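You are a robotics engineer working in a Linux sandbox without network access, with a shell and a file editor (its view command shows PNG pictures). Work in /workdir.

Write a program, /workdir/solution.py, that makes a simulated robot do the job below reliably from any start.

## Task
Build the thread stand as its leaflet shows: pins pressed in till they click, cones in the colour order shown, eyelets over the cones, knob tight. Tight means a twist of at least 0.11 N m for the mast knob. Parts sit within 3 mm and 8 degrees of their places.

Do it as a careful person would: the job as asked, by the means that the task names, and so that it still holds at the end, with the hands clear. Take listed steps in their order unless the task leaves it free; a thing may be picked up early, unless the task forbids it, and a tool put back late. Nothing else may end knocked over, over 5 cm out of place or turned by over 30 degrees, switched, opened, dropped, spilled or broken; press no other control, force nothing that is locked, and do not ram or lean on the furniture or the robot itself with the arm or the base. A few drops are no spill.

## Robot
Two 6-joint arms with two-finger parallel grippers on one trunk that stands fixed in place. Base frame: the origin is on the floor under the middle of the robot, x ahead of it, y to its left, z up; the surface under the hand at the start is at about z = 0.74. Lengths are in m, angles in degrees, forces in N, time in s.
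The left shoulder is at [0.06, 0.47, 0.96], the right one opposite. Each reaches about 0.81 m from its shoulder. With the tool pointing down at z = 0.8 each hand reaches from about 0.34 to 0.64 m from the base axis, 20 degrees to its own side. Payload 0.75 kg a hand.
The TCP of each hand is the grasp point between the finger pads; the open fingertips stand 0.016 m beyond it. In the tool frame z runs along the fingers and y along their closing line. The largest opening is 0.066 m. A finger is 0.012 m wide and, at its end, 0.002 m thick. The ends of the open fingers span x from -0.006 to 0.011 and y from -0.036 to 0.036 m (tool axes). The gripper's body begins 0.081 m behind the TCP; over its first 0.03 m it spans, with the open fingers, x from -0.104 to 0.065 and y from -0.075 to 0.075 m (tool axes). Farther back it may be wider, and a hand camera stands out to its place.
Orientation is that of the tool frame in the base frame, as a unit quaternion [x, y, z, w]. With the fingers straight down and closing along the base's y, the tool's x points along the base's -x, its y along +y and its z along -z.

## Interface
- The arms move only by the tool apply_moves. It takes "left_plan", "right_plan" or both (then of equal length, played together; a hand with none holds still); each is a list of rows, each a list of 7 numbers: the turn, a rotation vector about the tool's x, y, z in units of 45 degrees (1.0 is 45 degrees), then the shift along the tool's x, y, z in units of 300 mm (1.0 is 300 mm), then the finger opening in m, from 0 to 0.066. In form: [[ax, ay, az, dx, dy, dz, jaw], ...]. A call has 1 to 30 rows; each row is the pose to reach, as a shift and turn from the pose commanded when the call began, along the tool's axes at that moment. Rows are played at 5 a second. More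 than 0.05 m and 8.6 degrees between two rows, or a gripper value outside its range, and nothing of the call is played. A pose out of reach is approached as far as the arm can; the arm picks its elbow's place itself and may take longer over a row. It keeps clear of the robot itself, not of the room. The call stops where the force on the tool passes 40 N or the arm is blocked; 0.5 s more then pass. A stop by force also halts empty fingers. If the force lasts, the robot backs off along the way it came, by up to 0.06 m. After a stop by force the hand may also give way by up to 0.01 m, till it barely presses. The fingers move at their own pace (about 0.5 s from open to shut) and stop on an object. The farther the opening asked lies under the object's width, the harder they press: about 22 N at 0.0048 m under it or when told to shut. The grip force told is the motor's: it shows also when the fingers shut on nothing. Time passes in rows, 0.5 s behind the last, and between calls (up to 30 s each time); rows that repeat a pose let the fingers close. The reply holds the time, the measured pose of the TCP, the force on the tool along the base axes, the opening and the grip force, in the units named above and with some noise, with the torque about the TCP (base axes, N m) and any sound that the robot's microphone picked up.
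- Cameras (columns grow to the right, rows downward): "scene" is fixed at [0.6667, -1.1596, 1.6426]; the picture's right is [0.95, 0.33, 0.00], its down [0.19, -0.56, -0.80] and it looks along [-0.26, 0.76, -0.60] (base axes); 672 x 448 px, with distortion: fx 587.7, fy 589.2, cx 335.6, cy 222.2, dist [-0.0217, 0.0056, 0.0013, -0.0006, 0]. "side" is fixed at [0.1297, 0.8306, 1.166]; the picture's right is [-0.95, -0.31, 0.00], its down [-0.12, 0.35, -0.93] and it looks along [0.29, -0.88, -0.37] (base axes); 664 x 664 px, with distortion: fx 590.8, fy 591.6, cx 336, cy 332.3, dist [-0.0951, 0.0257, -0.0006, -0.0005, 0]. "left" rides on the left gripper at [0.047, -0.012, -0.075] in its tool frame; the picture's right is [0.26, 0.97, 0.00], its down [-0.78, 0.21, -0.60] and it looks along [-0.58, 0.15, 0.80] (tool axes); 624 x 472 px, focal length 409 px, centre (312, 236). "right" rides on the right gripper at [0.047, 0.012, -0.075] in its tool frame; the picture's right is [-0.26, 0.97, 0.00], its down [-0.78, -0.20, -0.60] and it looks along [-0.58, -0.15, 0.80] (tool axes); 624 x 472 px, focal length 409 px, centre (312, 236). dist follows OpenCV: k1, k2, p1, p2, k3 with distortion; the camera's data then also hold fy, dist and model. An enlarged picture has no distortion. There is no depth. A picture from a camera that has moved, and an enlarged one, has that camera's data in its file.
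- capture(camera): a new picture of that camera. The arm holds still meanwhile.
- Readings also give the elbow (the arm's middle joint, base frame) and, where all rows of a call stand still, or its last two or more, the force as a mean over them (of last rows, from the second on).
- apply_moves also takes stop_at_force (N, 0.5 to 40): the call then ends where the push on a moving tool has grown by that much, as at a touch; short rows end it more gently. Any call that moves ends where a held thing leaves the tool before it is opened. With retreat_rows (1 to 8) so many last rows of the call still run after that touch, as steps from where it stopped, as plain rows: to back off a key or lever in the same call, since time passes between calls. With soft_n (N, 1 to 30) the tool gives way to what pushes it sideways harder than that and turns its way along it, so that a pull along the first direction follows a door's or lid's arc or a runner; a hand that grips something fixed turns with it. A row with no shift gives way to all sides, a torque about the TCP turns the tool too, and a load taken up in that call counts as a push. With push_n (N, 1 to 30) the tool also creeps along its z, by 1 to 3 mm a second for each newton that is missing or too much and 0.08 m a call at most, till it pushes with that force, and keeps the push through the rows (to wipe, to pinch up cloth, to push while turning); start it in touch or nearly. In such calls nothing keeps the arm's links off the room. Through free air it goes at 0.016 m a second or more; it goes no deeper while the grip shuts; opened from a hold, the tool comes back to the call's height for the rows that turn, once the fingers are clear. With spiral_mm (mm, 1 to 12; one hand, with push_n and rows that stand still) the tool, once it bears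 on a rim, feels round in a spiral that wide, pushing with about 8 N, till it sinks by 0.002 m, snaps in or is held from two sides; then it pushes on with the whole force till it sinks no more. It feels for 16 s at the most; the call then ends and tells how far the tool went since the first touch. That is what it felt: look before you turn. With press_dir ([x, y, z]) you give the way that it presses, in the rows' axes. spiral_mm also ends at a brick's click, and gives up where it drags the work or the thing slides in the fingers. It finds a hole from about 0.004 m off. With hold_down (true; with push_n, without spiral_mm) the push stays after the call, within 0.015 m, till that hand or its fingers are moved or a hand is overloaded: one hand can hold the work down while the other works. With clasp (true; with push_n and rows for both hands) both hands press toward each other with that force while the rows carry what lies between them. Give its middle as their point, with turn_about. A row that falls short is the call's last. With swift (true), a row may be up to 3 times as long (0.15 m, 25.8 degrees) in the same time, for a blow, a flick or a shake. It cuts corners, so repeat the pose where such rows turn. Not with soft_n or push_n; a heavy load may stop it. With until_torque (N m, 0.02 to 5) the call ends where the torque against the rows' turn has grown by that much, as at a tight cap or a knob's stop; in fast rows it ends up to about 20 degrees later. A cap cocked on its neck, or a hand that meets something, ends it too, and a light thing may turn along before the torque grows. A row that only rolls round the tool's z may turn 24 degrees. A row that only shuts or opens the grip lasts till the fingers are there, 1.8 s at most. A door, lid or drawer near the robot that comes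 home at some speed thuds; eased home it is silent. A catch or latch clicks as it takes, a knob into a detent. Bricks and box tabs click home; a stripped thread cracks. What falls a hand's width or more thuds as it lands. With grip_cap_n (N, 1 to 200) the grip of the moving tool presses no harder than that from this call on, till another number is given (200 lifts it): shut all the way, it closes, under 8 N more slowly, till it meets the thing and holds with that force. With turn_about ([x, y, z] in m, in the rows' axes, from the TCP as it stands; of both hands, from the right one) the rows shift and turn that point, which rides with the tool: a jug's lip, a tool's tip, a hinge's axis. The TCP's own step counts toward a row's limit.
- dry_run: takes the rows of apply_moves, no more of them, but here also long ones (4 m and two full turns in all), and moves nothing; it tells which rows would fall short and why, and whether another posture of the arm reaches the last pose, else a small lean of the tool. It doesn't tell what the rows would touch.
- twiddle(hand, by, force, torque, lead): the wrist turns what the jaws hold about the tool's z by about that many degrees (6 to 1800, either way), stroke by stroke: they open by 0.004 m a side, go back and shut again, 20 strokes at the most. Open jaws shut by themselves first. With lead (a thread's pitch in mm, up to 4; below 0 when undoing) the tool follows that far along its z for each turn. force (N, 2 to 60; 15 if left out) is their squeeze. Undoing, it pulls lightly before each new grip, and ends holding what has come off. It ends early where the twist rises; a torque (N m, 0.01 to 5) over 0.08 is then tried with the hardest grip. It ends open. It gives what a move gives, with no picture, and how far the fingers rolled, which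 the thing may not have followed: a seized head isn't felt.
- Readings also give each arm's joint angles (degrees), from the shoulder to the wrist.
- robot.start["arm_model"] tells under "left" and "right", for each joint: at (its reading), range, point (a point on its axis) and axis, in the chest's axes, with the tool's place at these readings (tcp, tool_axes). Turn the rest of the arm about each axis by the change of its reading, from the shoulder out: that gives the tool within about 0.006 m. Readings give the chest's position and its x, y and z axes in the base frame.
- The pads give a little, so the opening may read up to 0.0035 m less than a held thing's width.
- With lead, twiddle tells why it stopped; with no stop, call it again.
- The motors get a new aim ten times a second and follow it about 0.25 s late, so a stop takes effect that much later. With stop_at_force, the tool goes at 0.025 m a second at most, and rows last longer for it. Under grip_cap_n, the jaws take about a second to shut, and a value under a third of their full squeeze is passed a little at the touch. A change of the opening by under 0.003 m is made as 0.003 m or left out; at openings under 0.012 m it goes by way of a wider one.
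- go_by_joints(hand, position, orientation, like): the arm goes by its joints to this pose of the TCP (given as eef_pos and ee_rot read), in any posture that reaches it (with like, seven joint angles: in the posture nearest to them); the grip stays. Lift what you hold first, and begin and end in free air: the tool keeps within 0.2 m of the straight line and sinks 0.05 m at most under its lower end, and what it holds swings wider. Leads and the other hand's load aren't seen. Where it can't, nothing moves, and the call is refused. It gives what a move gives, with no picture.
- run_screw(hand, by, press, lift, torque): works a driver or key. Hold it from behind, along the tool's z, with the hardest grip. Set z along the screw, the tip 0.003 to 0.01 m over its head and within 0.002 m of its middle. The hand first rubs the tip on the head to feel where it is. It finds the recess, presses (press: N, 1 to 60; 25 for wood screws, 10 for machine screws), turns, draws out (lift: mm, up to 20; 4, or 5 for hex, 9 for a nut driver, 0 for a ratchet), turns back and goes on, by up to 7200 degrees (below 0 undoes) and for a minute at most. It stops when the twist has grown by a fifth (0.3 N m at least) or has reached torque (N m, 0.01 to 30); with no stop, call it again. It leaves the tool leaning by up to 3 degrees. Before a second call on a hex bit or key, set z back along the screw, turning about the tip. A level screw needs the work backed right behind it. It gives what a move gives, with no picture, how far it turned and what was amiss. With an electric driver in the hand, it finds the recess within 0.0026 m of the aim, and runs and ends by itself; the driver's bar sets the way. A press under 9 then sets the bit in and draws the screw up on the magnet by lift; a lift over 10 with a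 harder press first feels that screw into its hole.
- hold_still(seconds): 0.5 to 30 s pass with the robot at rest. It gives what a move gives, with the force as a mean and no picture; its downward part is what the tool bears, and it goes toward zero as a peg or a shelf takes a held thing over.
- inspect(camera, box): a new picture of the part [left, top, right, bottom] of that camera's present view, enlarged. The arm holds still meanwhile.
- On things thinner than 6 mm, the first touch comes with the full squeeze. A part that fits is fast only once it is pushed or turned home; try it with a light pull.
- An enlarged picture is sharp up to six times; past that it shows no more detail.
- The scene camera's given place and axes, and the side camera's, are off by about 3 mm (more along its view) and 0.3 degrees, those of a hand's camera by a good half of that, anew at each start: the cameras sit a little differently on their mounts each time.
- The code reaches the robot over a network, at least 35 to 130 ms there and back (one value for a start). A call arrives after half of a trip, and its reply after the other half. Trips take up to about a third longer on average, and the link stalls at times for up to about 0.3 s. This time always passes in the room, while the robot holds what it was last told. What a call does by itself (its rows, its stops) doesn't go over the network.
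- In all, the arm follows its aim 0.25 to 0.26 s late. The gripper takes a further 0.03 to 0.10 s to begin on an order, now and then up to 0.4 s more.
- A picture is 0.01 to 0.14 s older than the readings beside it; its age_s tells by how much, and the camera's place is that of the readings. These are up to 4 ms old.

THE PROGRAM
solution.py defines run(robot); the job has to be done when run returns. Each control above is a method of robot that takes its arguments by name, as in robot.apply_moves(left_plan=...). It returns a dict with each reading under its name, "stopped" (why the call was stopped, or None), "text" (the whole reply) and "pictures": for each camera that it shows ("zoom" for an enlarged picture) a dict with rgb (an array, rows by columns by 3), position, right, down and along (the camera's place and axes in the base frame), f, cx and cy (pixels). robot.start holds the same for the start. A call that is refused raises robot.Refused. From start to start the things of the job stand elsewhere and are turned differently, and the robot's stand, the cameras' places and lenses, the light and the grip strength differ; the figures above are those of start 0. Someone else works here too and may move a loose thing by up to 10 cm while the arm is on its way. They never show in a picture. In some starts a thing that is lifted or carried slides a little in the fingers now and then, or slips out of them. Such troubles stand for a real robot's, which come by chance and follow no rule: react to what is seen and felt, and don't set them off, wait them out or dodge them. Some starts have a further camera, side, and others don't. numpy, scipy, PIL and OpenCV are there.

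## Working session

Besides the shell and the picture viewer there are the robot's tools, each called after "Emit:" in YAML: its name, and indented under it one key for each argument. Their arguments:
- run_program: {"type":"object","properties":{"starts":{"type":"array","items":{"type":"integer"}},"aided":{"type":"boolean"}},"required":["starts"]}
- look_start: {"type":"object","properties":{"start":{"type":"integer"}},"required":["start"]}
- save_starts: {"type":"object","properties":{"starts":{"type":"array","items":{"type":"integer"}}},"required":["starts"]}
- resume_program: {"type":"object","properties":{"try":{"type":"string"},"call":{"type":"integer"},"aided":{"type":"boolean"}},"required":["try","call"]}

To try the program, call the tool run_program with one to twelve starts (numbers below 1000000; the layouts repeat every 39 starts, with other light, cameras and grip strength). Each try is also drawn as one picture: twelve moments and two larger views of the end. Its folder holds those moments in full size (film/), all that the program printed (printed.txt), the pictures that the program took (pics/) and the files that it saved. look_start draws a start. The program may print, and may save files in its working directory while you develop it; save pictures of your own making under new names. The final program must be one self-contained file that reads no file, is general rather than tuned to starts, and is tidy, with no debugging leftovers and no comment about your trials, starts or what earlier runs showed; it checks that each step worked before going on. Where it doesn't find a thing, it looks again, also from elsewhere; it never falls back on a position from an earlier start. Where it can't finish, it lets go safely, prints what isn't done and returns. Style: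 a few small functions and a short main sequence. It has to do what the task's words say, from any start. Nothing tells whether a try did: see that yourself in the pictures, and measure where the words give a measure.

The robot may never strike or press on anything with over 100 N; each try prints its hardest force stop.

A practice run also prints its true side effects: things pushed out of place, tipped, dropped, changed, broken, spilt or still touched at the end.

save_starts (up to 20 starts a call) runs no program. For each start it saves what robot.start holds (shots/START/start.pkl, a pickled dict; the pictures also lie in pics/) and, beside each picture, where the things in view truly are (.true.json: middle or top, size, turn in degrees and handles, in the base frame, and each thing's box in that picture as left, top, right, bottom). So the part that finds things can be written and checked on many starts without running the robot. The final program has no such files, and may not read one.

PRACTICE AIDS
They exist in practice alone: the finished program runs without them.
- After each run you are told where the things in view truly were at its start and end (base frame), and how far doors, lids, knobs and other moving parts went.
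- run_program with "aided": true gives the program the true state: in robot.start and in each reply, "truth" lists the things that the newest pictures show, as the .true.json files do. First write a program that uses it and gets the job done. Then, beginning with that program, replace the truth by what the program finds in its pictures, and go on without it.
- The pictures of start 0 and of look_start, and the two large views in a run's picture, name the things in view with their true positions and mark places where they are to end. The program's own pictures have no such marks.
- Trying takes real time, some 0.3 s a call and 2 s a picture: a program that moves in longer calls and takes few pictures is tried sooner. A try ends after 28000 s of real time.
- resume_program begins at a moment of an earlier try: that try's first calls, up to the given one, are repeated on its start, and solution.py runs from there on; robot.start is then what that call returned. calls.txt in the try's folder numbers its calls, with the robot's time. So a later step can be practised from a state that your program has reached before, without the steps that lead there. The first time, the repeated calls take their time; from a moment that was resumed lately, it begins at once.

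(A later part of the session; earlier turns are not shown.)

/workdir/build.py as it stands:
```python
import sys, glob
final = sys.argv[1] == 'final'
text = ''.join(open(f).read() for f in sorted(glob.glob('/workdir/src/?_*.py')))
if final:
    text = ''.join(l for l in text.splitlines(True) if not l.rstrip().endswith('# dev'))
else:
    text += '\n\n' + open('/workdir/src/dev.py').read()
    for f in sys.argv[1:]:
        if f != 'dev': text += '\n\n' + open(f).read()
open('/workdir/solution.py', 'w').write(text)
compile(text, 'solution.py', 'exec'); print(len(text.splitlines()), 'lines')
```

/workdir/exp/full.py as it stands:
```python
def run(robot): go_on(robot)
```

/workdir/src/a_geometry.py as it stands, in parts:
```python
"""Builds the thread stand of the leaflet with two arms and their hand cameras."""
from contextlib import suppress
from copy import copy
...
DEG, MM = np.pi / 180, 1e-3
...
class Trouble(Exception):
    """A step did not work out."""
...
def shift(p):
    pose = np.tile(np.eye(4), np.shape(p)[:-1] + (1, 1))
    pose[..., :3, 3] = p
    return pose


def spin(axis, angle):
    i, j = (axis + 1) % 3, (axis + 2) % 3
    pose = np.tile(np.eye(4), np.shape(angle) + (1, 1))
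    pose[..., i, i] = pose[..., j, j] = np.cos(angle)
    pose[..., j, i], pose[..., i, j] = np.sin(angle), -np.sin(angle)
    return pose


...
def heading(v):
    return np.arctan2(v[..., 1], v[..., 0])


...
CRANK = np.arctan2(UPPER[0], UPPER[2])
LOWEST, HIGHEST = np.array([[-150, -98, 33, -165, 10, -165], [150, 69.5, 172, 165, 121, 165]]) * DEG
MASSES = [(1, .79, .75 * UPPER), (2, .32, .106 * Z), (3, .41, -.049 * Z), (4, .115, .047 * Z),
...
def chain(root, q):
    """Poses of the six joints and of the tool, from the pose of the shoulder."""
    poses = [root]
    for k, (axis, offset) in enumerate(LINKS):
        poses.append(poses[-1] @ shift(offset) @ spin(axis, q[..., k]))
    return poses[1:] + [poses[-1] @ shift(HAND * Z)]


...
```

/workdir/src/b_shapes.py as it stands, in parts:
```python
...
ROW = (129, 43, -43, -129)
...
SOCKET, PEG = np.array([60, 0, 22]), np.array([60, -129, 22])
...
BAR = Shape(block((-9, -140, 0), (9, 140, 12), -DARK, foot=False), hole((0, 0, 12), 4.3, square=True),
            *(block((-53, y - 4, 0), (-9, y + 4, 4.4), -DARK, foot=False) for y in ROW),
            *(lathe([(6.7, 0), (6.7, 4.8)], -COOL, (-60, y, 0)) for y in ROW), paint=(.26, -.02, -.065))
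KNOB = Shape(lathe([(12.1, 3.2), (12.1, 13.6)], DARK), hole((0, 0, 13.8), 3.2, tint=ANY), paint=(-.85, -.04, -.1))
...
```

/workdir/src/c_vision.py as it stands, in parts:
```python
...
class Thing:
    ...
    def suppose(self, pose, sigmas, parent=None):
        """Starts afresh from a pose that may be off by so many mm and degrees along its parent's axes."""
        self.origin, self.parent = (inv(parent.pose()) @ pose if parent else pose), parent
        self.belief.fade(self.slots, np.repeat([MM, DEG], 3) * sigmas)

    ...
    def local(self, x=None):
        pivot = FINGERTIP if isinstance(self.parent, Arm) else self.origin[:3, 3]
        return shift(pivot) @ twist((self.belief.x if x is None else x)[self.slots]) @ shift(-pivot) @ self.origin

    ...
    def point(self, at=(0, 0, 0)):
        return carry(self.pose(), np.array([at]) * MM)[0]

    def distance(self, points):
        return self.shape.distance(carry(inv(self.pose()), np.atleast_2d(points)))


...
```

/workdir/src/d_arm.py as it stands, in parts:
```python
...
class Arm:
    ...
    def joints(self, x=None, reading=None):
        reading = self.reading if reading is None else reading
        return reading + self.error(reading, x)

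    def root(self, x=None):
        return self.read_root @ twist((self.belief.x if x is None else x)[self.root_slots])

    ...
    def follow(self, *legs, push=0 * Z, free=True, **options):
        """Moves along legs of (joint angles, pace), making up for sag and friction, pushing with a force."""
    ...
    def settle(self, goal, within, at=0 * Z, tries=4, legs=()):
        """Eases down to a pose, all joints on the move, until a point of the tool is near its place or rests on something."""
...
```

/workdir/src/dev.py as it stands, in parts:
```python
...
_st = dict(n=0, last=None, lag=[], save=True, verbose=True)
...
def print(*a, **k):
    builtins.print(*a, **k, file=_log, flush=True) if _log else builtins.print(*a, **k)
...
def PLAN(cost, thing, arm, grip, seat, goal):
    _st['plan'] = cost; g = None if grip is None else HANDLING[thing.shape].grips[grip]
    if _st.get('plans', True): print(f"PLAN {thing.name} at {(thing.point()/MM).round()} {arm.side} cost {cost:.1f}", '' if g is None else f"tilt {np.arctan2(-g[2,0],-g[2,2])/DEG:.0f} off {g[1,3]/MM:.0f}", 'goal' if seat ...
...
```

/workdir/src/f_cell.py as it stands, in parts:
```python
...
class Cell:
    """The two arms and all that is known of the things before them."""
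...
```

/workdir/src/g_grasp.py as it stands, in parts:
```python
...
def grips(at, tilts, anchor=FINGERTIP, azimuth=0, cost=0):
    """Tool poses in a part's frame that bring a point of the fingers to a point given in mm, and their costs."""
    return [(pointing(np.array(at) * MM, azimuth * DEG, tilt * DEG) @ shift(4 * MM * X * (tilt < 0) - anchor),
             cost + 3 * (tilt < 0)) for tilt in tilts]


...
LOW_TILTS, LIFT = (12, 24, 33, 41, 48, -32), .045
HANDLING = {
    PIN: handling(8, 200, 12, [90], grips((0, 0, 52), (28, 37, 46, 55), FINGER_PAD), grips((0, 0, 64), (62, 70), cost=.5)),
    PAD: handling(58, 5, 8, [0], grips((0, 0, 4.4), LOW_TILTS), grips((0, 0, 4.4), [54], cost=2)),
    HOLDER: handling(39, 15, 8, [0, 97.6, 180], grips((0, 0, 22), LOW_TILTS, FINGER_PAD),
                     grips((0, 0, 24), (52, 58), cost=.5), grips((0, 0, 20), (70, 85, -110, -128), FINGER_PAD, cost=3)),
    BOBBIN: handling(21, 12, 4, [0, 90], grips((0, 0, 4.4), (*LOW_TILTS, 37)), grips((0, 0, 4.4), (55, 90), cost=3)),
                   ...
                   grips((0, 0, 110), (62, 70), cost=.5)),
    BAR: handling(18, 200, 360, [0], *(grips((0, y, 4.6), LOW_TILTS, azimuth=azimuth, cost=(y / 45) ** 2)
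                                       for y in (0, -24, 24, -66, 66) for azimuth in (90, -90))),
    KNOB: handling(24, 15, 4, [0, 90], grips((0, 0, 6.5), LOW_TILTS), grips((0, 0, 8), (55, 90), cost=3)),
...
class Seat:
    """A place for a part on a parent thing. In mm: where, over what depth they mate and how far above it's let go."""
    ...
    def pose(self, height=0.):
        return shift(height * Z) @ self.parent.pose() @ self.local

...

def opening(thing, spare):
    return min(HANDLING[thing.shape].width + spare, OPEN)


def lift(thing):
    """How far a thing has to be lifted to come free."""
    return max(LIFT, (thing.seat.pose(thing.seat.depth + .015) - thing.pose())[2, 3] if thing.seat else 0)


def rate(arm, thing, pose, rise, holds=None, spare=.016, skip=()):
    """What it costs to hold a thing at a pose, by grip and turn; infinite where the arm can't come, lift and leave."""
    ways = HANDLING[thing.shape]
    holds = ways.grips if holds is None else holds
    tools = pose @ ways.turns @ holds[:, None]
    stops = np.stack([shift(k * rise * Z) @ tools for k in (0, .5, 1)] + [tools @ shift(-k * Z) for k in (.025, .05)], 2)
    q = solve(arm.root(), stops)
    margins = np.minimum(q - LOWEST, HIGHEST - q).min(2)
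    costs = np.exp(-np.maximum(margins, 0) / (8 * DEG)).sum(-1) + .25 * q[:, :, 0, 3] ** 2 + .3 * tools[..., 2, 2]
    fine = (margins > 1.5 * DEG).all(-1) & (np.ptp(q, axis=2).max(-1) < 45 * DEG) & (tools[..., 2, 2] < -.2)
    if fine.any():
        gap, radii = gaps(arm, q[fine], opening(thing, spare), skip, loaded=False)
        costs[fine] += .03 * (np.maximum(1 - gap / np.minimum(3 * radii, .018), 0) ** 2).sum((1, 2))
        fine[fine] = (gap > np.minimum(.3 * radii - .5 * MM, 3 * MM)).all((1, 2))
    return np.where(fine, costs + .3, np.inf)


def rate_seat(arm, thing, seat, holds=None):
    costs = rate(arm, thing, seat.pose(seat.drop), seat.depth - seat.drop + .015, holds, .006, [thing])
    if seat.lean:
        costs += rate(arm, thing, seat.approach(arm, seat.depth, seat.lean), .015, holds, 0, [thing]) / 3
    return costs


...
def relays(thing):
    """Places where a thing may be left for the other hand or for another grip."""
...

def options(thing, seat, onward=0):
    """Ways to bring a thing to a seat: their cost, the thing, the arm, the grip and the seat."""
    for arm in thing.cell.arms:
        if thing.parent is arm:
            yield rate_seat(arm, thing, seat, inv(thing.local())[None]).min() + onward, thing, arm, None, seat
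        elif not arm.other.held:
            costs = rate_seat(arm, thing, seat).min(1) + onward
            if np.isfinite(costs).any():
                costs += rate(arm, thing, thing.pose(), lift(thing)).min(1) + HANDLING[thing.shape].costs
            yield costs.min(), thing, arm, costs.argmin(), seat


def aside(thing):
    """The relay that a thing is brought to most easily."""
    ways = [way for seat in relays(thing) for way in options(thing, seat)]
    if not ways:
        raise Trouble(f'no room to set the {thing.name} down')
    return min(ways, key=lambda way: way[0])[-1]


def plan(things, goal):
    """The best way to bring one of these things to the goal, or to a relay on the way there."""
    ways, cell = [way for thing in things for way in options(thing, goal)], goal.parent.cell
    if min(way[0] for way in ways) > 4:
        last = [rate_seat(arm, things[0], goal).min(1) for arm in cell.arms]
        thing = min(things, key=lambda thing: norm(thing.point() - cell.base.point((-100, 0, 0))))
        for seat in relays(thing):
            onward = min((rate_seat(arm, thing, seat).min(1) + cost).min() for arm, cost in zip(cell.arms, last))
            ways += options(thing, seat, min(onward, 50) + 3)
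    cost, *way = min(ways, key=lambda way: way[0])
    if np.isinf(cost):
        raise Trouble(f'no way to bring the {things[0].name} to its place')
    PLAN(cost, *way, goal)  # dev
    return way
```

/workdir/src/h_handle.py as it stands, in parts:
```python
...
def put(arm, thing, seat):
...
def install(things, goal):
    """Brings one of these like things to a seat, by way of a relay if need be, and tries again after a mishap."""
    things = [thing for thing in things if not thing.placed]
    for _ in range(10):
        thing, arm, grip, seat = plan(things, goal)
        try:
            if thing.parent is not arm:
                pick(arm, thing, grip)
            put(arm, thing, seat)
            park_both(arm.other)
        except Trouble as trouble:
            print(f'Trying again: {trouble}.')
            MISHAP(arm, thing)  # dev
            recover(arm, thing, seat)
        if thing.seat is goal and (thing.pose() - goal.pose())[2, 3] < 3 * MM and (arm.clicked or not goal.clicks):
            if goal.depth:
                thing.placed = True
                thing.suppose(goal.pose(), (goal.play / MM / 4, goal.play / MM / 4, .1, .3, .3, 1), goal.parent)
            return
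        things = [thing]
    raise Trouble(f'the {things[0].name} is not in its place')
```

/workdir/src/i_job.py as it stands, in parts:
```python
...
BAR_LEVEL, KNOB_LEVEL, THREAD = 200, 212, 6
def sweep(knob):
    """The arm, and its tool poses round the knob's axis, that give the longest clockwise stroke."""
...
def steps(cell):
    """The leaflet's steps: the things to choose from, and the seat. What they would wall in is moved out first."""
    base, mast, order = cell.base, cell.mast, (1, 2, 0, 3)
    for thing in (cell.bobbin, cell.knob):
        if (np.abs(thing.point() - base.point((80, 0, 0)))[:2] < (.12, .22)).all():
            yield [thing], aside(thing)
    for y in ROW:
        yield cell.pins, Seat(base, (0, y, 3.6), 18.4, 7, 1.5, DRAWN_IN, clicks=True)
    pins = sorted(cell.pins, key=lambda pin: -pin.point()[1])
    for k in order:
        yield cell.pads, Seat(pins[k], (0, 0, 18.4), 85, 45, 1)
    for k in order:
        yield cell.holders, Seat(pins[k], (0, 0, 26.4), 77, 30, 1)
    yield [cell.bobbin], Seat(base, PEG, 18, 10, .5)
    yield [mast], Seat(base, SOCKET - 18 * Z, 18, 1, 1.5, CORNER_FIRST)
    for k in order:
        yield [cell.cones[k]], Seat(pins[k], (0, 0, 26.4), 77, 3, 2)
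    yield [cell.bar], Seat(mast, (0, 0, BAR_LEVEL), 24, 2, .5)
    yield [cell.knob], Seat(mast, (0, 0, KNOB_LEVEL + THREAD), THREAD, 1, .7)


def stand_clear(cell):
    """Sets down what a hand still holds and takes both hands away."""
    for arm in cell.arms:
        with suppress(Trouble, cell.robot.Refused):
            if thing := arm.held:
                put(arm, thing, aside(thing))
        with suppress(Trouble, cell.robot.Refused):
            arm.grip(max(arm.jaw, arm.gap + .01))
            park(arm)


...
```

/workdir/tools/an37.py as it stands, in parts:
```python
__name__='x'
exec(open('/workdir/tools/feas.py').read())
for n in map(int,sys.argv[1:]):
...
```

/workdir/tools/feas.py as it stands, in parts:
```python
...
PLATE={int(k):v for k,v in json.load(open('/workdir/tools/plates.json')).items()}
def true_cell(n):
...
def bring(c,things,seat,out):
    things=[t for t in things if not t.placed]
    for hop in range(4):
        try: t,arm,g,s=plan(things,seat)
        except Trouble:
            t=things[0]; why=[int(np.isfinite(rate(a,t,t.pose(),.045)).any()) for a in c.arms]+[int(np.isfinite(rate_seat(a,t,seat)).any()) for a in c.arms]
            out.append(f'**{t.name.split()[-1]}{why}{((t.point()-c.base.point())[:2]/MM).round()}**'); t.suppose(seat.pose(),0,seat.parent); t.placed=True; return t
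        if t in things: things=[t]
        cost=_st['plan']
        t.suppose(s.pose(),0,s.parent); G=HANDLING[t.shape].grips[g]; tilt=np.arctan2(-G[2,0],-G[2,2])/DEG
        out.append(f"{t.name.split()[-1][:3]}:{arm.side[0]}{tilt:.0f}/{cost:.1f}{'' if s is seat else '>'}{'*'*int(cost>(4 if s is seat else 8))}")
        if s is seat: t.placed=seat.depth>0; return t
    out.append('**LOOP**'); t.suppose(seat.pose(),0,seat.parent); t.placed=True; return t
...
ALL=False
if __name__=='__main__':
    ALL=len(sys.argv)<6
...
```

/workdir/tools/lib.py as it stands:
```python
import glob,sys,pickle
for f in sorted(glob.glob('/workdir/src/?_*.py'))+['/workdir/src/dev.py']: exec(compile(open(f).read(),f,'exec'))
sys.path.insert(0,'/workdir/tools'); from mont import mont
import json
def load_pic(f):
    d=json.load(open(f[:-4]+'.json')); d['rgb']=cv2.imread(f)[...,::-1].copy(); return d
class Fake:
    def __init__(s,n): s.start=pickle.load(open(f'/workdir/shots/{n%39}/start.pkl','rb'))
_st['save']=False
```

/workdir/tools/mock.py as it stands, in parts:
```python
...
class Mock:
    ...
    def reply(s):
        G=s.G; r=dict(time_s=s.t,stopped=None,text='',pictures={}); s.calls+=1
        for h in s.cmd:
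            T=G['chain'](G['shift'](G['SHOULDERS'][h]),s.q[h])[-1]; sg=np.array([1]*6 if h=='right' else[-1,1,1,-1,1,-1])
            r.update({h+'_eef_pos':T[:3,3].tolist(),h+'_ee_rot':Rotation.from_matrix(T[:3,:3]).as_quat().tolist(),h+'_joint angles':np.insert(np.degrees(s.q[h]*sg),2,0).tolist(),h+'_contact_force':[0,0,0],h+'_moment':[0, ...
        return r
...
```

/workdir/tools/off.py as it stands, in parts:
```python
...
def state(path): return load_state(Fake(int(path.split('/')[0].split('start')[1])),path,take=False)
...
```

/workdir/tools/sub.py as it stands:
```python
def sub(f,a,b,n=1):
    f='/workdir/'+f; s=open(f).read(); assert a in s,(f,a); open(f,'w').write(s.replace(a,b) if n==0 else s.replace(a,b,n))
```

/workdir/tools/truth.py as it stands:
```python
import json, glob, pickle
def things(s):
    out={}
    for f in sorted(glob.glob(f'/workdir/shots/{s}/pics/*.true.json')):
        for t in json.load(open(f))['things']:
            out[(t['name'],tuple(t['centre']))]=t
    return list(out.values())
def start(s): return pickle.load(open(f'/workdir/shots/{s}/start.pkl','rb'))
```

```bash
cd /workdir && sed -E 's/ M \[[^]]*\]//; s/elbow.*//; s/\(right hand\): the force on the tool passed its limit at//; s/\(the readings.*//' runs/047_start0/log.txt | cut -c1-150 | head -40; grep -c STOPPED runs/046*/log.txt | tr '\n' ' '; grep -h STOPPED runs/04[36]*/log.txt | grep -v torque | sed -E 's/ M \[[^]]*\]//' | cut -c1-190 | head -20
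```

```text
6.7 r settle p [ 730.9 -351.9  916. ] err [-0.3 -0.2 -1.5] [-0.1 -0.3 -0.2] F [-3.7 -1.   1.9] gap 0.0659 0.0  
45 [10.1 49.7 46.  -0.3 49.1  0.3] [10.3 49.  45.8 -0.2 48.6  0.6] 
8.2 r STOPPED p [ 745.3 -348.2  924.7]  F [-4.1  0.3  4.3] gap 0.0659 0.1 stopped in row 4  40 N 
9.5 r STOPPED p [ 745.5 -348.1  925. ]  F [-7.5  0.   1.7] gap 0.0659 0.0 stopped in row 4  40 N 
9.5 r settle p [ 745.5 -348.1  925. ] err [-9.6 -0.7 -4. ] [ 0.2  3.  -0.6] F [-7.5  0.   1.7] gap 0.0659 0.0 stopped in row 4  40 N 
11.6 r settle p [ 746.2 -347.7  925. ] err [-8.9 -0.3 -4. ] [ 0.6  3.  -0.8] F [-29.7  -4.8   1.5] gap 0.0659 0.1  {'stops so far': '2, the hardest at
12.8 r STOPPED p [ 745.7 -348.1  924.9]  F [-10.6  -1.7   2.5] gap 0.0659 0.0 stopped in row 3  42 N 
12.8 r settle p [ 745.7 -348.1  924.9] err [-9.4 -0.7 -4.1] [ 0.2  3.  -0.7] F [-10.6  -1.7   2.5] gap 0.0659 0.0 stopped in row 3  42 N 
14.8 r settle p [ 746.5 -347.5  924.9] err [-8.6 -0.1 -4.1] [ 0.9  3.  -1. ] F [-22.7  -2.6   4.3] gap 0.0659 0.1  {'stops so far': '3, the hardest at
36 [10.  54.1 36.4  0.6 52.7  1.3] [10.2 53.4 36.2  0.7 52.2  1.6] urn about the tool's z of: [170.0, -170.0] chest position: [-0.0005, -0.0001, 0.960
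15.9 r STOPPED p [ 746.9 -347.6  924.5]  F [-18.7  -3.3   9. ] gap 0.0659 0.1 stopped in row 3  52 N 
17.1 r STOPPED p [ 746.1 -347.3  926.8]  F [-4.8 -0.9  5.5] gap 0.0659 0.0 stopped in row 3  46 N 
17.1 r settle p [ 746.1 -347.3  926.8] err [-16.1  -1.1  -6.1] [ 0.7  5.4 -1.3] F [-4.8 -0.9  5.5] gap 0.0659 0.0 stopped in row 3  46 N 
18.4 r STOPPED p [ 746.1 -347.2  927. ]  F [-11.3  -0.4   0.7] gap 0.0659 0.0 stopped in row 4  47 N 
18.4 r settle p [ 746.1 -347.2  927. ] err [-16.1  -1.   -5.9] [ 0.7  5.5 -1.3] F [-11.3  -0.4   0.7] gap 0.0659 0.0 stopped in row 4  47 N 
19.7 r STOPPED p [ 746.2 -347.2  927. ]  F [-10.8  -1.3   3.6] gap 0.0659 0.1 stopped in row 4  46 N 
19.7 r settle p [ 746.2 -347.2  927. ] err [-16.   -1.   -5.9] [ 0.7  5.5 -1.4] F [-10.8  -1.3   3.6] gap 0.0659 0.1 stopped in row 4  46 N 
20.9 r STOPPED p [ 746.2 -347.1  927.2]  F [-12.2  -1.6   0.8] gap 0.0659 0.0 stopped in row 4  46 N 
20.9 r settle p [ 746.2 -347.1  927.2] err [-16.   -0.9  -5.7] [ 0.7  5.7 -1.4] F [-12.2  -1.6   0.8] gap 0.0659 0.0 stopped in row 4  46 N 
the right hand does not get to its place
33 [10.  55.6 32.7  0.6 56.2  1.8] [10.  55.6 32.7  0.6 56.2  1.8] ]] stops so far: 8, the hardest at 52 N stopped in row 4  46 N 
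22.2 r STOPPED p [ 746.5 -347.1  927.2]  F [-11.5  -1.8   2.6] gap 0.0659 0.2 stopped in row 3  47 N 
23.3 r STOPPED p [ 748.3 -346.8  926.9]  F [-34.   -5.    9.8] gap 0.0659 0.1 stopped in row 3  48 N 
23.3 r settle p [ 748.3 -346.8  926.9] err [-20.4  -1.8  -9.9] [ 0.8  7.  -1.9] F [-34.   -5.    9.8] gap 0.0659 0.1 stopped in row 3  48 N 
24.4 r STOPPED p [ 746.9 -346.9  927.6]  F [-13.5  -2.5  -0.4] gap 0.0659 0.0 stopped in row 3  46 N 
24.4 r settle p [ 746.9 -346.9  927.6] err [-21.8  -1.9  -9.2] [ 0.8  7.7 -2.1] F [-13.5  -2.5  -0.4] gap 0.0659 0.0 stopped in row 3  46 N 
25.6 r STOPPED p [ 747.1 -346.8  927.4]  F [-13.4  -2.2  -0.8] gap 0.0659 0.1 stopped in row 3  48 N 
25.6 r settle p [ 747.1 -346.8  927.4] err [-21.6  -1.8  -9.4] [ 0.6  7.5 -2.2] F [-13.4  -2.2  -0.8] gap 0.0659 0.1 stopped in row 3  48 N 
26.8 r STOPPED p [ 747.  -346.8  927.7]  F [-14.2  -2.4  -0.2] gap 0.0659 0.1 stopped in row 3  56 N 
26.8 r settle p [ 747.  -346.8  927.7] err [-21.7  -1.8  -9.1] [ 0.9  7.9 -2.1] F [-14.2  -2.4  -0.2] gap 0.0659 0.1 stopped in row 3  56 N 
the right hand does not get to its place
30 [10.  57.2 29.2  0.5 58.8  2.8] [10.  57.2 29.2  0.5 58.8  2.8] ] stops so far: 13, the hardest at 56 N stopped in row 3  56 N 
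28.0 r STOPPED p [ 747.2 -346.8  927.8]  F [-12.4  -1.2   0.2] gap 0.0659 0.2 stopped in row 3  50 N 
29.2 r STOPPED p [ 747.4 -346.8  927.6]  F [-12.6  -2.    4. ] gap 0.0659 0.0 stopped in row 4  49 N 
29.2 r settle p [ 747.4 -346.8  927.6] err [-27.4  -2.8 -13.1] [ 0.8  9.4 -2.4] F [-12.6  -2.    4. ] gap 0.0659 0.0 stopped in row 4  49 N 
30.4 r STOPPED p [ 747.8 -346.6  928.3]  F [-11.7  -1.4   0.8] gap 0.0659 0.0 stopped in row 3  53 N 
30.4 r settle p [ 747.8 -346.6  928.3] err [-27.   -2.6 -12.4] [ 0.8  9.5 -2.3] F [-11.7  -1.4   0.8] gap 0.0659 0.0 stopped in row 3  53 N 
32.0 r STOPPED p [ 747.9 -346.5  928.2]  F [-14.2  -3.2  -0.1] gap 0.0659 0.0 stopped in row 5 (right hand): the arm was blocked (hand on something ou
32.0 r settle p [ 747.9 -346.5  928.2] err [-26.9  -2.5 -12.5] [ 0.6 10.1 -2. ] F [-14.2  -3.2  -0.1] gap 0.0659 0.0 stopped in row 5 (right hand): th
33.3 r STOPPED p [ 747.6 -346.7  927.7]  F [-8.7 -1.7  3.8] gap 0.0659 0.1 stopped in row 4  47 N 
runs/046_start1/log.txt:2 runs/046_start11/log.txt:4 runs/046_start14/log.txt:0 runs/046_start16/log.txt:2 runs/046_start20/log.txt:0 runs/046_start23/log.txt:2 runs/046_start28/log.txt:1 runs/046_start36/log.txt:3 runs/046_start38/log.txt:4 runs/046_start5/log.txt:2 runs/046_start8/log.txt:2 runs/046_start9/log.txt:2 505.6 r STOPPED p [322.1  26.8 896.2]  F [-2.2 -1.  -0.8] gap 0.0264 0.0 stopped in row 18 (right hand): the held thing left the tool; the commanded pose is now the measured one {'stopped in
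902.7 r STOPPED p [ 502.7 -187.5  813. ]  F [ 0.5  0.1 -3.1] gap 0.0232 0.0 stopped in row 5 (right hand): the held thing left the tool; the commanded pose is now the measured one {'stopped 
676.1 r STOPPED p [ 308.6 -457.2  809.9]  F [-1.4 -0.6  0.3] gap 0.0 16.0 stopped in row 5 (right hand): the held thing left the tool; the commanded pose is now the measured one {'stopped in
1186.4 r STOPPED p [ 556.1 -124.7  849.8]  F [ 0.2  0.5 -0.3] gap 0.0024 0.0 stopped in row 7 (right hand): the held thing left the tool; the commanded pose is now the measured one {'stopped
1382.3 r STOPPED p [ 735.  -373.7  818.3]  F [4.5 0.  0. ] gap 0.0 22.3 stopped in row 1 (right hand): the held thing left the tool; the commanded pose is now the measured one {'stopped in r
203.3 r STOPPED p [ 593.  -212.8  909.3]  F [ 0.2 -0.4 -1.6] gap 0.0 17.1 stopped in row 15 (right hand): the arm was blocked (hand on something outside); the commanded pose is now the measu
242.2 r STOPPED p [479.5 -70.2 815.4]  F [3.1 2.4 2.4] gap 0.0068 21.0 stopped in row 4 (right hand): the force on the tool passed its limit at 40 N (the readings are from after the stop); t
639.3 r STOPPED p [ 758.4 -331.1  759.3]  F [-4.59 -2.15  2.74] gap 0.0424 0.0 stopped in row 1 (right hand): the held thing left the tool; the commanded pose is now the measured one {'stopp
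1460.8 l STOPPED p [438.2 321.6 900.2]  F [ 1.3 -0.6 -0.4] gap 0.0 24.3 stopped in row 5 (left hand): the held thing left the tool; the commanded pose is now the measured one {'stopped in ro
168.5 l STOPPED p [540.5 109.6 858.1]  F [-4.6  3.4 -0.5] gap 0.0 18.4 stopped in row 6 (left hand): the held thing left the tool; the commanded pose is now the measured one {'stopped in row
2469.6 l STOPPED p [559.6  90.9 973.2]  F [-2.9  0.7  1.1] gap 0.0 1.4 stopped in row 11 (left hand): the held thing left the tool; the commanded pose is now the measured one {'stopped in ro
2528.8 l STOPPED p [562.9  89.8 973.3]  F [-2.5 -0.1  1.2] gap 0.0 22.3 stopped in row 10 (left hand): the held thing left the tool; the commanded pose is now the measured one {'stopped in r
```

```bash
cd /workdir && cat > exp/elbow.py <<'EOF'
def run(robot):
    c=Cell(robot); c.rest.suppose(shift(-Z),0); arm=c.arms[1]; LOWEST[2]=12*DEG
    for e in (45,36,33,30,27,24,21,18):
        q=np.array([30,34+(45-e)/2,e,0,60,0])*DEG
        if not arm.follow((np.linspace(arm.joints(),q,8)[1:],.6)): return
        goal=chain(arm.root(),q)[-1]
        arm.settle(goal,(1*MM,2*MM))
        print(e,(arm.reading/DEG).round(1),(arm.aim/DEG).round(1))
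        if arm.reply['stopped']: return
EOF
python build.py exp/common.py exp/elbow.py
```

```text
1735 lines
```

Emit:
run_program:
  starts: [38]
  aided: true

```text
start 38: the program ran to its end; ended at 72 s after 26 calls; force stops 0; side effects: none; picture: runs/048_start38/film.png
truly, at the start (base frame, m): felt pad middle [0.4, 0.017, 0.744], turned -89.0 degrees; cone holder middle [0.719, -0.279, 0.759], turned 14.0 degrees; overlock cone middle [0.615, 0.403, 0.795], turned -161.0 degrees; felt pad middle [0.473, -0.161, 0.744], turned -77.0 degrees; cone holder middle [0.727, -0.366, 0.759], turned 116.0 degrees; overlock cone middle [0.543, 0.549, 0.795], turned 49.0 degrees; felt pad middle [0.36, -0.205, 0.744], turned 13.0 degrees; cone holder middle [0.401, -0.079, 0.759], turned -177.0 degrees; overlock cone middle [0.639, 0.502, 0.795], turned 9.0 degrees; felt pad middle [0.443, -0.323, 0.744], turned -148.0 degrees; cone holder middle [0.428, 0.097, 0.759], turned 163.0 degrees; overlock cone middle [0.773, 0.373, 0.795], turned 146.0 degrees; mast middle [0.579, -0.324, 0.856], turned -93.0 degrees; guide bar middle [0.376, 0.355, 0.746], turned -89.0 degrees; wound bobbin middle [0.517, 0.318, 0.745], turned 47.0 degrees; spool pin middle [0.591, -0.124, 0.795], turned -93.0 degrees
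truly, at the end (base frame, m): felt pad middle [0.4, 0.017, 0.744], turned -89.0 degrees; cone holder middle [0.719, -0.279, 0.759], turned 14.0 degrees; overlock cone middle [0.615, 0.403, 0.795], turned -161.0 degrees; felt pad middle [0.473, -0.161, 0.744], turned -77.0 degrees; cone holder middle [0.727, -0.366, 0.759], turned 116.0 degrees; overlock cone middle [0.543, 0.549, 0.795], turned 49.0 degrees; felt pad middle [0.36, -0.205, 0.744], turned 13.0 degrees; cone holder middle [0.401, -0.079, 0.759], turned -177.0 degrees; overlock cone middle [0.639, 0.502, 0.795], turned 9.0 degrees; felt pad middle [0.443, -0.323, 0.744], turned -148.0 degrees; cone holder middle [0.428, 0.097, 0.759], turned 163.0 degrees; overlock cone middle [0.773, 0.373, 0.795], turned 146.0 degrees; mast middle [0.579, -0.324, 0.856], turned -93.0 degrees; guide bar middle [0.376, 0.355, 0.746], turned -89.0 degrees; wound bobbin middle [0.517, 0.318, 0.745], turned 47.0 degrees; spool pin middle [0.591, -0.124, 0.795], turned -93.0 degrees
```

```bash
cd /workdir && sed -E 's/ M \[[^]]*\]//; s/elbow.*//; s/\(right hand\): the force on the tool passed its limit at//; s/\(the readings.*//' runs/048_start38/log.txt | cut -c1-200 | head -40
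```

```text
5.5 r settle p [ 616.1 -148.5 1080.9] err [-0.5  0.2 -1. ] [ 0.1  0.3 -0.1] F [8.9 4.4 2.4] gap 0.066 0.0  
45 [30.  34.  45.1  0.1 60.1  0.2] [30.3 31.9 44.9  0.2 59.6  0.5]
8.9 r settle p [ 635.7 -136.4 1098.7] err [-0.1  1.1  0.8] [0.2 0.2 0. ] F [12.3  7.5  4.5] gap 0.066 0.0  
10.9 r settle p [ 635.  -137.7 1098.5] err [-0.8 -0.2  0.6] [-0.3 -0.5 -0. ] F [7.9 4.2 2.3] gap 0.066 0.0  
36 [30.2 37.9 37.1 -0.6 59.2  0.1] [30.4 35.9 36.4 -0.2 59.1  0.4]
14.3 r settle p [ 640.1 -135.9 1114.3] err [-1.4 -1.6 11.3] [ 0.4 -0.5  0.1] F [6.6 4.  3.1] gap 0.066 0.0  
16.5 r settle p [ 641.4 -133.9 1098.5] err [-0.1  0.4 -4.5] [-0.   0.4  0. ] F [11.1  7.1  3. ] gap 0.066 0.1  
18.8 r settle p [ 642.2 -134.3 1100.1] err [ 0.7 -0.  -2.9] [-0.3  0.1  0. ] F [11.9  6.2  4. ] gap 0.066 0.1  
21.2 r settle p [ 641.  -134.  1103.2] err [-0.5  0.3  0.2] [ 0.1  0.1 -0.1] F [10.3  5.5  3.3] gap 0.066 0.0  
33 [30.  39.9 33.1  0.  60.   0.2] [30.3 37.7 32.9  0.1 59.5  0.4]
24.6 r settle p [ 647.1 -131.5 1108.7] err [ 0.4 -0.2  0.6] [-0.3 -0.1  0. ] F [9.3 5.6 2.7] gap 0.066 0.0  
30 [30.  41.9 29.2 -0.2 60.5 -0.1] [30.3 39.4 29.3  0.  59.8  0.3]
28.5 r settle p [ 651.3 -128.2 1112.3] err [-0.3  0.3 -0.7] [ 0.  -0.1 -0.1] F [10.6  6.2  3.6] gap 0.066 0.2  
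27 [30.1 42.7 27.8 -0.2 59.5  0.2] [30.3 40.5 27.3  0.  59.2  0.5]
33.0 r settle p [ 656.1 -126.5 1117.9] err [ 0.1 -0.6  0.1] [ 0.1  0.2 -0.1] F [8.8 5.  1.6] gap 0.066 0.1  
24 [29.9 44.6 23.7  0.1 60.3  0.1] [30.2 42.3 23.6  0.2 59.6  0.4]
39.2 r settle p [ 660.6 -123.  1118.6] err [ 0.6  0.6 -4. ] [-0.2 -0.  -0. ] F [10.5  5.4  2.9] gap 0.066 0.0  
44.6 r settle p [ 657.4 -124.6 1137.2] err [-2.6 -1.  14.6] [ 0.3 -0.7  0.3] F [-1.5 -0.8 -0.2] gap 0.066 0.1  
49.7 r settle p [ 660.8 -122.4 1114.7] err [ 0.8  1.2 -7.9] [-0.3  0.4  0. ] F [-2.5 -1.4 -2.8] gap 0.066 0.1  
55.1 r settle p [ 660.5 -121.3 1116.6] err [ 0.5  2.3 -6. ] [-0.   0.6  0.2] F [9.5 4.9 1.9] gap 0.066 0.0  
21 [30.1 46.6 20.7  0.3 60.1 -0. ] [30.2 44.  20.7  0.1 59.5  0.3]
60.2 r settle p [ 662.  -121.3 1130.9] err [-1.6  0.2  3.7] [ 0.4 -0.3  0. ] F [6.  2.7 1.8] gap 0.066 0.0  
64.4 r settle p [ 661.1 -123.  1137.6] err [-2.5 -1.5 10.4] [ 0.4 -0.3 -0. ] F [-1.5 -0.7  0.1] gap 0.066 0.1  
68.2 r settle p [ 663.  -121.8 1130.8] err [-0.6 -0.3  3.6] [-0.1 -0.3  0. ] F [-3.7 -2.7 -1.6] gap 0.066 0.1  
72.3 r settle p [ 664.4 -122.2 1126.2] err [ 0.8 -0.7 -1. ] [-0.3  0.3  0.1] F [-0.4  0.  -0.2] gap 0.066 0.1  
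18 [29.9 50.1 12.9  0.1 62.9 -0.2] [30.2 46.6 14.9  0.2 61.1  0.2]
```

```bash
cd /workdir && cat > /tmp/e9.py <<'EOF'
exec(open('/workdir/tools/sub.py').read())
sub('src/a_geometry.py','[[-150, -98, 33, -165, 10, -165]','[[-150, -98, 27, -165, 10, -165]')
G='src/g_grasp.py'
sub(G,"costs = np.exp(-np.maximum(margins, 0) / (8 * DEG)).sum(-1) + .25","costs = np.exp(-np.maximum(margins, 0) / (8 * DEG)) @ [1, 1, 2, 1, 1, 1] + .25")
sub(G,'''*(grips((0, y, 4.6), LOW_TILTS, azimuth=azimuth, cost=(y / 45) ** 2)
                                       for y in (0, -24, 24, -66, 66) for azimuth in (90, -90))),''','''*(grips((0, y, 4.6), (*LOW_TILTS, 54), azimuth=azimuth, cost=(y / 45) ** 2)
                                       for y in (0, -24, 24, -66, 66, -95, 95) for azimuth in (90, -90))),''')
sub(G,'''        last = [rate_seat(arm, things[0], goal).min(1) for arm in cell.arms]
        thing = min(things, key=lambda thing: norm(thing.point() - cell.base.point((-100, 0, 0))))
        for seat in relays(thing):
''','''        last = [rate_seat(arm, things[0], goal).min(1) for arm in cell.arms]
        thing = min(things, key=lambda thing: norm(thing.point() - cell.base.point((-100, 0, 0))))
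        for seat in relays(thing) if np.isfinite(last).any() else []:
''')
EOF
python /tmp/e9.py; python build.py exp/common.py exp/full.py; cat > /tmp/t15.py <<'EOF'
import sys; sys.argv=sys.argv[:1]
exec(open('/workdir/tools/feas.py').read().replace("if __name__=='__main__':","if 0:"))
for n in (38,3,0,14,2):
    c=true_cell(n); b=c.base.pose()
    for t in c.loose: t.suppose(shift(-Z),0)
    print(n,PLATE[n])
    for dx,dy,turn in [(0,0,0),(.01,0,0),(.02,0,0),(.03,0,0),(.002,-.012,-2.7),(.01,0,3),(.01,0,-3),(-.02,0,0),(0,.02,5),(0,-.02,-5)]:
        c.base.suppose(b@shift([dx,dy,0])@spin(2,turn*DEG),0); c.mast.suppose(c.base.pose()@shift((SOCKET-18*Z)*MM),0,c.base)
        c.bar.suppose(shift(-Z),0); c.knob.suppose(shift(-Z),0)
        for k,y in zip(c.cones,ROW): k.suppose(c.base.pose()@shift([0,y*MM,.03]),0)
        seat=Seat(c.mast,(0,0,BAR_LEVEL),24,2,.5)
        cost=np.min([rate_seat(a,c.bar,seat).min(1) for a in c.arms],0)+HANDLING[BAR].costs; g=HANDLING[BAR].grips[cost.argmin()]
        c.bar.suppose(seat.pose(),0); seat=Seat(c.mast,(0,0,KNOB_LEVEL+THREAD),THREAD,1,.7)
        ck=np.min([rate_seat(a,c.knob,seat).min(1) for a in c.arms],0)+HANDLING[KNOB].costs; gk=HANDLING[KNOB].grips[ck.argmin()]; c.knob.suppose(seat.pose(),0)
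        print('   ',dx,dy,turn,'bar',round(cost.min(),1),round(np.arccos(-g[2,2])/DEG),round(g[1,3]/MM),'knob',round(ck.min(),1),round(np.arccos(-gk[2,2])/DEG),'sweep',len(sweep(c.knob)[1]))
EOF
python /tmp/t15.py
```

```text
1727 lines
38 [0.542, 0.085]
    0 0 0 bar 1.8 54 33 knob 0.2 41 sweep 24
    0.01 0 0 bar 3.4 54 75 knob 0.2 48 sweep 22
    0.02 0 0 bar 6.0 54 104 knob 0.2 48 sweep 21
    0.03 0 0 bar inf 12 2 knob 0.2 48 sweep 19
    0.002 -0.012 -2.7 bar 5.8 54 104 knob 0.2 48 sweep 22
    0.01 0 3 bar 1.7 54 33 knob 0.2 41 sweep 22
    0.01 0 -3 bar inf 12 2 knob 0.2 48 sweep 22
    -0.02 0 0 bar 0.8 54 9 knob 0.1 41 sweep 26
    0 0.02 5 bar 0.7 54 9 knob 0.1 41 sweep 26
    0 -0.02 -5 bar inf 12 2 knob 0.2 48 sweep 21
3 [0.492, -0.015]
    0 0 0 bar 0.9 54 -33 knob 0.2 41 sweep 23
    0.01 0 0 bar 1.1 54 -33 knob 0.2 48 sweep 21
    0.02 0 0 bar 1.8 54 -33 knob 0.2 48 sweep 19
    0.03 0 0 bar 3.0 54 -75 knob 0.2 48 sweep 18
    0.002 -0.012 -2.7 bar 0.6 54 -9 knob 0.2 41 sweep 24
    0.01 0 3 bar 1.3 54 33 knob 0.2 48 sweep 21
    0.01 0 -3 bar 0.9 54 -33 knob 0.2 48 sweep 21
    -0.02 0 0 bar 0.5 54 -9 knob 0.1 41 sweep 26
    0 0.02 5 bar 0.6 54 9 knob 0.2 48 sweep 22
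    0 -0.02 -5 bar 0.5 54 -9 knob 0.1 41 sweep 25
0 [0.392, -0.064]
    0 0 0 bar 0.1 24 -1 knob 0.0 24 sweep 37
    0.01 0 0 bar 0.2 24 -1 knob 0.0 24 sweep 37
    0.02 0 0 bar 0.2 33 -4 knob 0.1 24 sweep 36
    0.03 0 0 bar 0.2 33 -4 knob 0.1 24 sweep 34
    0.002 -0.012 -2.7 bar 0.1 24 -1 knob 0.0 24 sweep 39
    0.01 0 3 bar 0.2 33 -4 knob 0.1 24 sweep 37
    0.01 0 -3 bar 0.1 24 -1 knob 0.0 24 sweep 37
    -0.02 0 0 bar 0.1 24 -1 knob 0.0 24 sweep 40
    0 0.02 5 bar 0.2 33 -4 knob 0.1 24 sweep 35
    0 -0.02 -5 bar 0.1 24 -1 knob 0.0 24 sweep 40
14 [0.442, 0.135]
    0 0 0 bar 0.1 24 1 knob 0.0 24 sweep 39
    0.01 0 0 bar 0.2 24 1 knob 0.0 24 sweep 38
    0.02 0 0 bar 0.2 33 4 knob 0.0 24 sweep 36
    0.03 0 0 bar 0.2 33 4 knob 0.1 24 sweep 36
    0.002 -0.012 -2.7 bar 0.2 33 4 knob 0.0 24 sweep 37
    0.01 0 3 bar 0.2 24 1 knob 0.0 24 sweep 38
    0.01 0 -3 bar 0.2 33 4 knob 0.0 24 sweep 38
    -0.02 0 0 bar 0.1 24 1 knob 0.0 24 sweep 41
    0 0.02 5 bar 0.1 24 1 knob 0.0 24 sweep 41
    0 -0.02 -5 bar 0.2 33 4 knob 0.0 24 sweep 37
2 [0.442, -0.064]
    0 0 0 bar 0.3 41 -6 knob 0.1 33 sweep 33
    0.01 0 0 bar 0.3 41 -6 knob 0.1 33 sweep 33
    0.02 0 0 bar 0.3 41 -6 knob 0.1 33 sweep 31
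    0.03 0 0 bar 0.4 48 -7 knob 0.1 33 sweep 30
    0.002 -0.012 -2.7 bar 0.2 33 -4 knob 0.1 33 sweep 35
    0.01 0 3 bar 0.3 41 -6 knob 0.1 33 sweep 33
    0.01 0 -3 bar 0.3 41 -6 knob 0.1 33 sweep 33
    -0.02 0 0 bar 0.2 33 -4 knob 0.1 24 sweep 34
    0 0.02 5 bar 0.4 48 -7 knob 0.1 33 sweep 32
    0 -0.02 -5 bar 0.2 33 -4 knob 0.1 24 sweep 35
```

```bash
cd /workdir && cat > /tmp/e10.py <<'EOF'
exec(open('/workdir/tools/sub.py').read())
G='src/g_grasp.py'
sub(G,'''*(grips((0, y, 4.6), (*LOW_TILTS, 54), azimuth=azimuth, cost=(y / 45) ** 2)
                                       for y in (0, -24, 24, -66, 66, -95, 95) for azimuth in (90, -90))),''','''*(grips((0, y, 4.6), tilts, azimuth=azimuth, cost=(y / 45) ** 2 + extra)
                                       for y in (0, -24, 24, -66, 66, -95, 95) for azimuth in (90, -90)
                                       for tilts, extra in [(LOW_TILTS, 0), ([54], 1)])),''')
s=open('/workdir/'+G).read(); i=s.index('def options(')
s=s[:i]+'''def options(thing, seat, onward=0):
    """Ways to bring a thing to a seat."""
    for arm in thing.cell.arms:
        if thing.parent is arm:
            yield Way(rate_seat(arm, thing, seat, inv(thing.local())[None]).min() + onward, thing, arm, None, seat)
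        elif not (arm.held or arm.other.held):
            costs = rate_seat(arm, thing, seat).min(1) + onward
            if np.isfinite(costs).any():
                costs += rate(arm, thing, thing.pose(), lift(thing)).min(1) + HANDLING[thing.shape].costs
            yield Way(costs.min(), thing, arm, costs.argmin(), seat)


def cheapest(ways):
    return min((way for way in ways if np.isfinite(way.cost)), key=lambda way: way.cost, default=None)


def aside(thing):
    """The easiest way to bring a thing to a relay, if there is one."""
    return cheapest(way for seat in relays(thing) for way in options(thing, seat))


def toward(things, goal):
    """The best way to bring one of these things to the goal, or to a relay on the way there, if there is one."""
    ways, cell = [way for thing in things for way in options(thing, goal)], goal.parent.cell
    if all(way.cost > 4 for way in ways):
        last = [rate_seat(arm, things[0], goal).min(1) for arm in cell.arms]
        thing = min(things, key=lambda thing: norm(thing.point() - cell.base.point((-100, 0, 0))))
        for seat in relays(thing) if np.isfinite(last).any() else []:
            onward = min((rate_seat(arm, thing, seat).min(1) + cost).min() for arm, cost in zip(cell.arms, last))
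            ways += options(thing, seat, min(onward, 50) + 3)
    return cheapest(ways)


def plan(things, goal):
    """The next move toward a goal: that of one of these things, or of a neighbour that stands in their way."""
    if way := toward(things, goal):
        return way
    cell, ends = goal.parent.cell, [things[0].point(), goal.pose()[:3, 3]]
    others = [other for other in cell.loose if not other.placed and other not in things]
    for other in sorted(others, key=lambda other: other.distance(ends).min())[:5]:
        cell.things.remove(other)
        without = toward(things, goal)
        cell.things.append(other)
        if without and (way := aside(other)):
            return way
    raise Trouble(f'no way to bring the {things[0].name} to its place')
'''
open('/workdir/'+G,'w').write(s)
sub(G,"def opening(thing, spare):","Way = namedtuple('Way', 'cost thing arm grip seat')\n\n\ndef opening(thing, spare):")
sub('src/a_geometry.py',"from contextlib import suppress","from collections import namedtuple\nfrom contextlib import suppress")
H='src/h_handle.py'
sub(H,"        thing, arm, grip, seat = plan(things, goal)\n","        _, thing, arm, grip, seat = plan(things, goal)\n        PLAN(_, thing, arm, grip, seat, goal)  # dev\n")
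sub(H,"        things = [thing]\n    raise","        things = [thing] if thing in things else things\n    raise")
J='src/i_job.py'
sub(J,'''.all():
            yield [thing], aside(thing)''','''.all() and (way := aside(thing)):
            yield [thing], way.seat''')
sub(J,'''            if thing := arm.held:
                put(arm, thing, aside(thing))''','''            if arm.held and (way := aside(arm.held)):
                put(arm, way.thing, way.seat)''')
T='tools/feas.py'
sub(T,"try: t,arm,g,s=plan(things,seat)","try: cost,t,arm,g,s=plan(things,seat)")
sub(T,"        cost=_st['plan']\n","")
EOF
python /tmp/e10.py; python build.py exp/common.py exp/full.py; (python tools/feas.py $(seq 0 2 38) > /tmp/fa.txt 2>&1 &) ; python tools/feas.py $(seq 1 2 37) > /tmp/fb.txt 2>&1; sleep 20; cat /tmp/fa.txt /tmp/fb.txt | cut -c1-200
```

```text
1745 lines
Still running in the background as job /tmp/bash_jobs.1000/19933376d71e (pid 13550).
```

```bash
cd /workdir && cat /tmp/fa.txt /tmp/fb.txt | sed -E 's/ relays/r/' | cut -c1-170; ls exp; cat exp/drop*.py | head -70
```

```text
0 [0.392, -0.064]  1r right 148 52s
2 [0.442, -0.064]  0r right 132 42s
4 [0.492, 0.085]  4r left 124 55s
6 [0.442, 0.035]  1r left 124 78s
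8 [0.492, -0.015] bar:l48/4.1* 1r right 92 49s
10 [0.492, -0.015]  1r right 92 45s
12 [0.492, 0.035]  3r left 100 93s
14 [0.442, 0.135]  2r left 156 51s
16 [0.442, -0.064]  2r right 132 58s
18 [0.492, -0.015]  1r right 92 41s
20 [0.492, -0.015]  1r right 92 41s
22 [0.492, -0.015]  1r right 92 44s
24 [0.442, -0.015]  0r right 116 43s
26 [0.442, 0.085]  3r left 140 55s
28 [0.542, 0.085] pin:r70/4.5* 5r left 96 65s
30 [0.442, 0.035]  0r left 124 33s
32 [0.492, -0.015]  1r right 92 43s
34 [0.442, 0.135]  2r left 156 50s
36 [0.442, 0.035]  0r left 124 32s
1 [0.492, 0.035]  3r left 100 67s
3 [0.492, -0.015]  2r right 92 34s
5 [0.492, -0.015]  2r right 92 38s
7 [0.392, 0.035]  0r left 136 53s
9 [0.492, -0.015]  1r right 92 31s
11 [0.492, 0.035] pad:r54/4.4* 3r left 100 99s
13 [0.492, -0.015]  1r right 92 45s
15 [0.442, 0.035]  2r left 124 104s
17 [0.442, 0.085]  3r left 140 67s
19 [0.442, 0.035] **cone[0, 0, 1, 1][247. 249.]** 0r left 124 130s
21 [0.442, 0.035]  0r left 124 26s
23 [0.492, 0.085]  4r left 124 58s
25 [0.442, 0.035]  0r left 124 25s
27 [0.492, -0.015]  1r right 92 41s
29 [0.492, 0.035]  2r left 100 43s
31 [0.442, 0.035]  0r left 124 32s
33 [0.492, 0.035]  3r left 100 61s
35 [0.492, 0.085]  3r left 124 39s
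37 [0.492, 0.085]  4r left 124 62s
common.py
e1.py
e10.py
e11.py
e12.py
e13.py
e14.py
e15.py
e16.py
e2.py
e3.py
e4.py
e5.py
e6.py
e7.py
e8.py
e9.py
elbow.py
full.py
r.py
x1.pycat: 'exp/drop*.py': No such file or directory
```

```bash
cd /workdir && tail -1 /tmp/fa.txt; cat > /tmp/t17.py <<'EOF'
import sys; sys.argv=sys.argv[:1]
exec(open('/workdir/tools/feas.py').read().replace("if __name__=='__main__':","if 0:"))
c=true_cell(19); print([(t.name,(t.point()/MM).round()) for t in c.cones+[c.bar,c.knob,c.leaflet]])
t=min(c.cones,key=lambda t:norm(t.point()-c.base.point((247,249,0))))
a=c.arms[0]
print(rate(a,t,t.pose(),.045).min(1).round(1))
for o in c.things:
    if o is not t and np.isfinite(r:=rate(a,t,t.pose(),.045,skip=[o]).min()): print(o.name,r)
EOF
python /tmp/t17.py; ls -d runs/*start19
```

```text
38 [0.542, 0.085] pin:r70/4.5* 6 relays left 96 133s
[('pink cone', array([293.,  77., 740.])), ('red cone', array([689., 284., 740.])), ('purple cone', array([499., 392., 740.])), ('cream cone', array([498., 301., 740.])), ('guide bar', array([348., 442., 740.])), ('knob', array([292., 196., 740.])), ('leaflet', array([592.,  55., 745.]))]
[inf inf inf inf inf inf inf inf inf inf inf]
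leaflet 0.6527426231670705
runs/037_start19
```

View /workdir/shots/19/pics/000_scene.png

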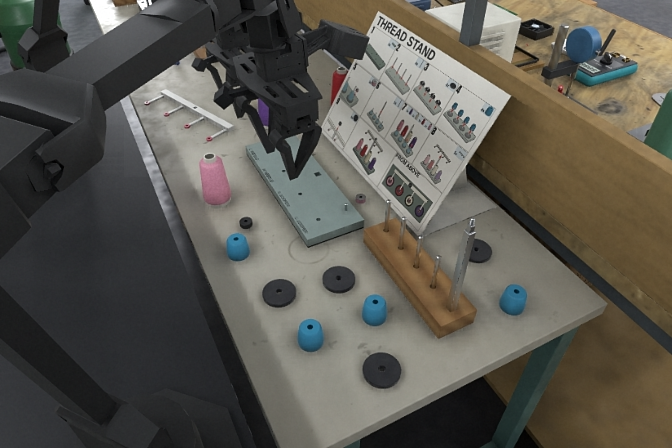

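```bash
cd /workdir && ls runs/037_start19 | head -20; cat > /tmp/t18.py <<'EOF'
exec(open('/workdir/tools/off.py').read())
_st.update(verbose=False,locate=False,adopt=False,plans=False)
for f in sorted(glob.glob('/workdir/runs/0[34]*/s0.state')):
    run=f.split('/')[-2]
    try: c=state(run+'/s0')
    except Exception as e: continue
    L=inv(c.base.pose())@c.leaflet.pose()
    print(run[2:],(L[:2,3]/MM).round(),round(heading(L[:3,1])/DEG-90),end='; ')
    if run.endswith('t19'):
        t=max(c.cones,key=lambda t:t.point()[0]); print('\n',t.point(),rate(c.arms[0],t,t.pose(),.045).min(1).round(1))
EOF
python /tmp/t18.py; grep -l "drop" exp/*.py
```

```text
calls.txt
film
film.png
fits
log.txt
mishap642.state
pics
printed.txt
s0.state
s1.state
see
solution.py
7_start0 [152.  -8.] -1; 7_start19 [153. -34.] 1; 
 [0.695 0.275 0.74 ] [inf 1.4 0.7 0.8 0.9 0.8 1.1 1.5 1.9 inf inf]
7_start2 [152.  -0.] 0; 7_start23 [165. -10.] 0; 7_start28 [154. -34.] 1; 7_start3 [126. -19.] 0; 7_start34 [158.  -5.] 0; 7_start7 [156.  42.] 0; 3_start1 [159. -39.] -2; 3_start11 [162.   9.] 0; 3_start16 [159.  10.] -1; 3_start20 [156.  20.] 0; 3_start23 [165. -10.] 0; 3_start28 [154. -34.] 1; 3_start36 [132.  31.] -3; 3_start38 [144.  -5.] -3; 3_start5 [ 151. -104.] 2; 3_start8 [140.  48.] -2; 3_start9 [149. -13.] -1; 5_start0 [150.  -7.] -1; 5_start11 [162.   9.] 0; 5_start12 [160.  60.] 0; 5_start2 [152.  -0.] 0; 5_start20 [156.  20.] 0; 5_start27 [136.  38.] 4; 5_start34 [157.  -5.] 0; 5_start36 [132.  31.] -3; 5_start38 [145.  -5.] -3; 5_start5 [ 151. -104.] 2; 5_start6 [157. -14.] -1; 5_start9 [149. -13.] -1; 6_start1 [159. -38.] -2; 6_start11 [162.   9.] 0; 6_start16 [159.  10.] -1; 6_start20 [157.  20.] 0; 6_start23 [164. -10.] 0; 6_start28 [154. -34.] 1; 6_start36 [133.  31.] -3; 6_start38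 [145.  -5.] -3; 6_start5 [ 151. -104.] 2; 6_start8 [140.  48.] -2; 6_start9 [149. -13.] -1; exp/x1.py
```

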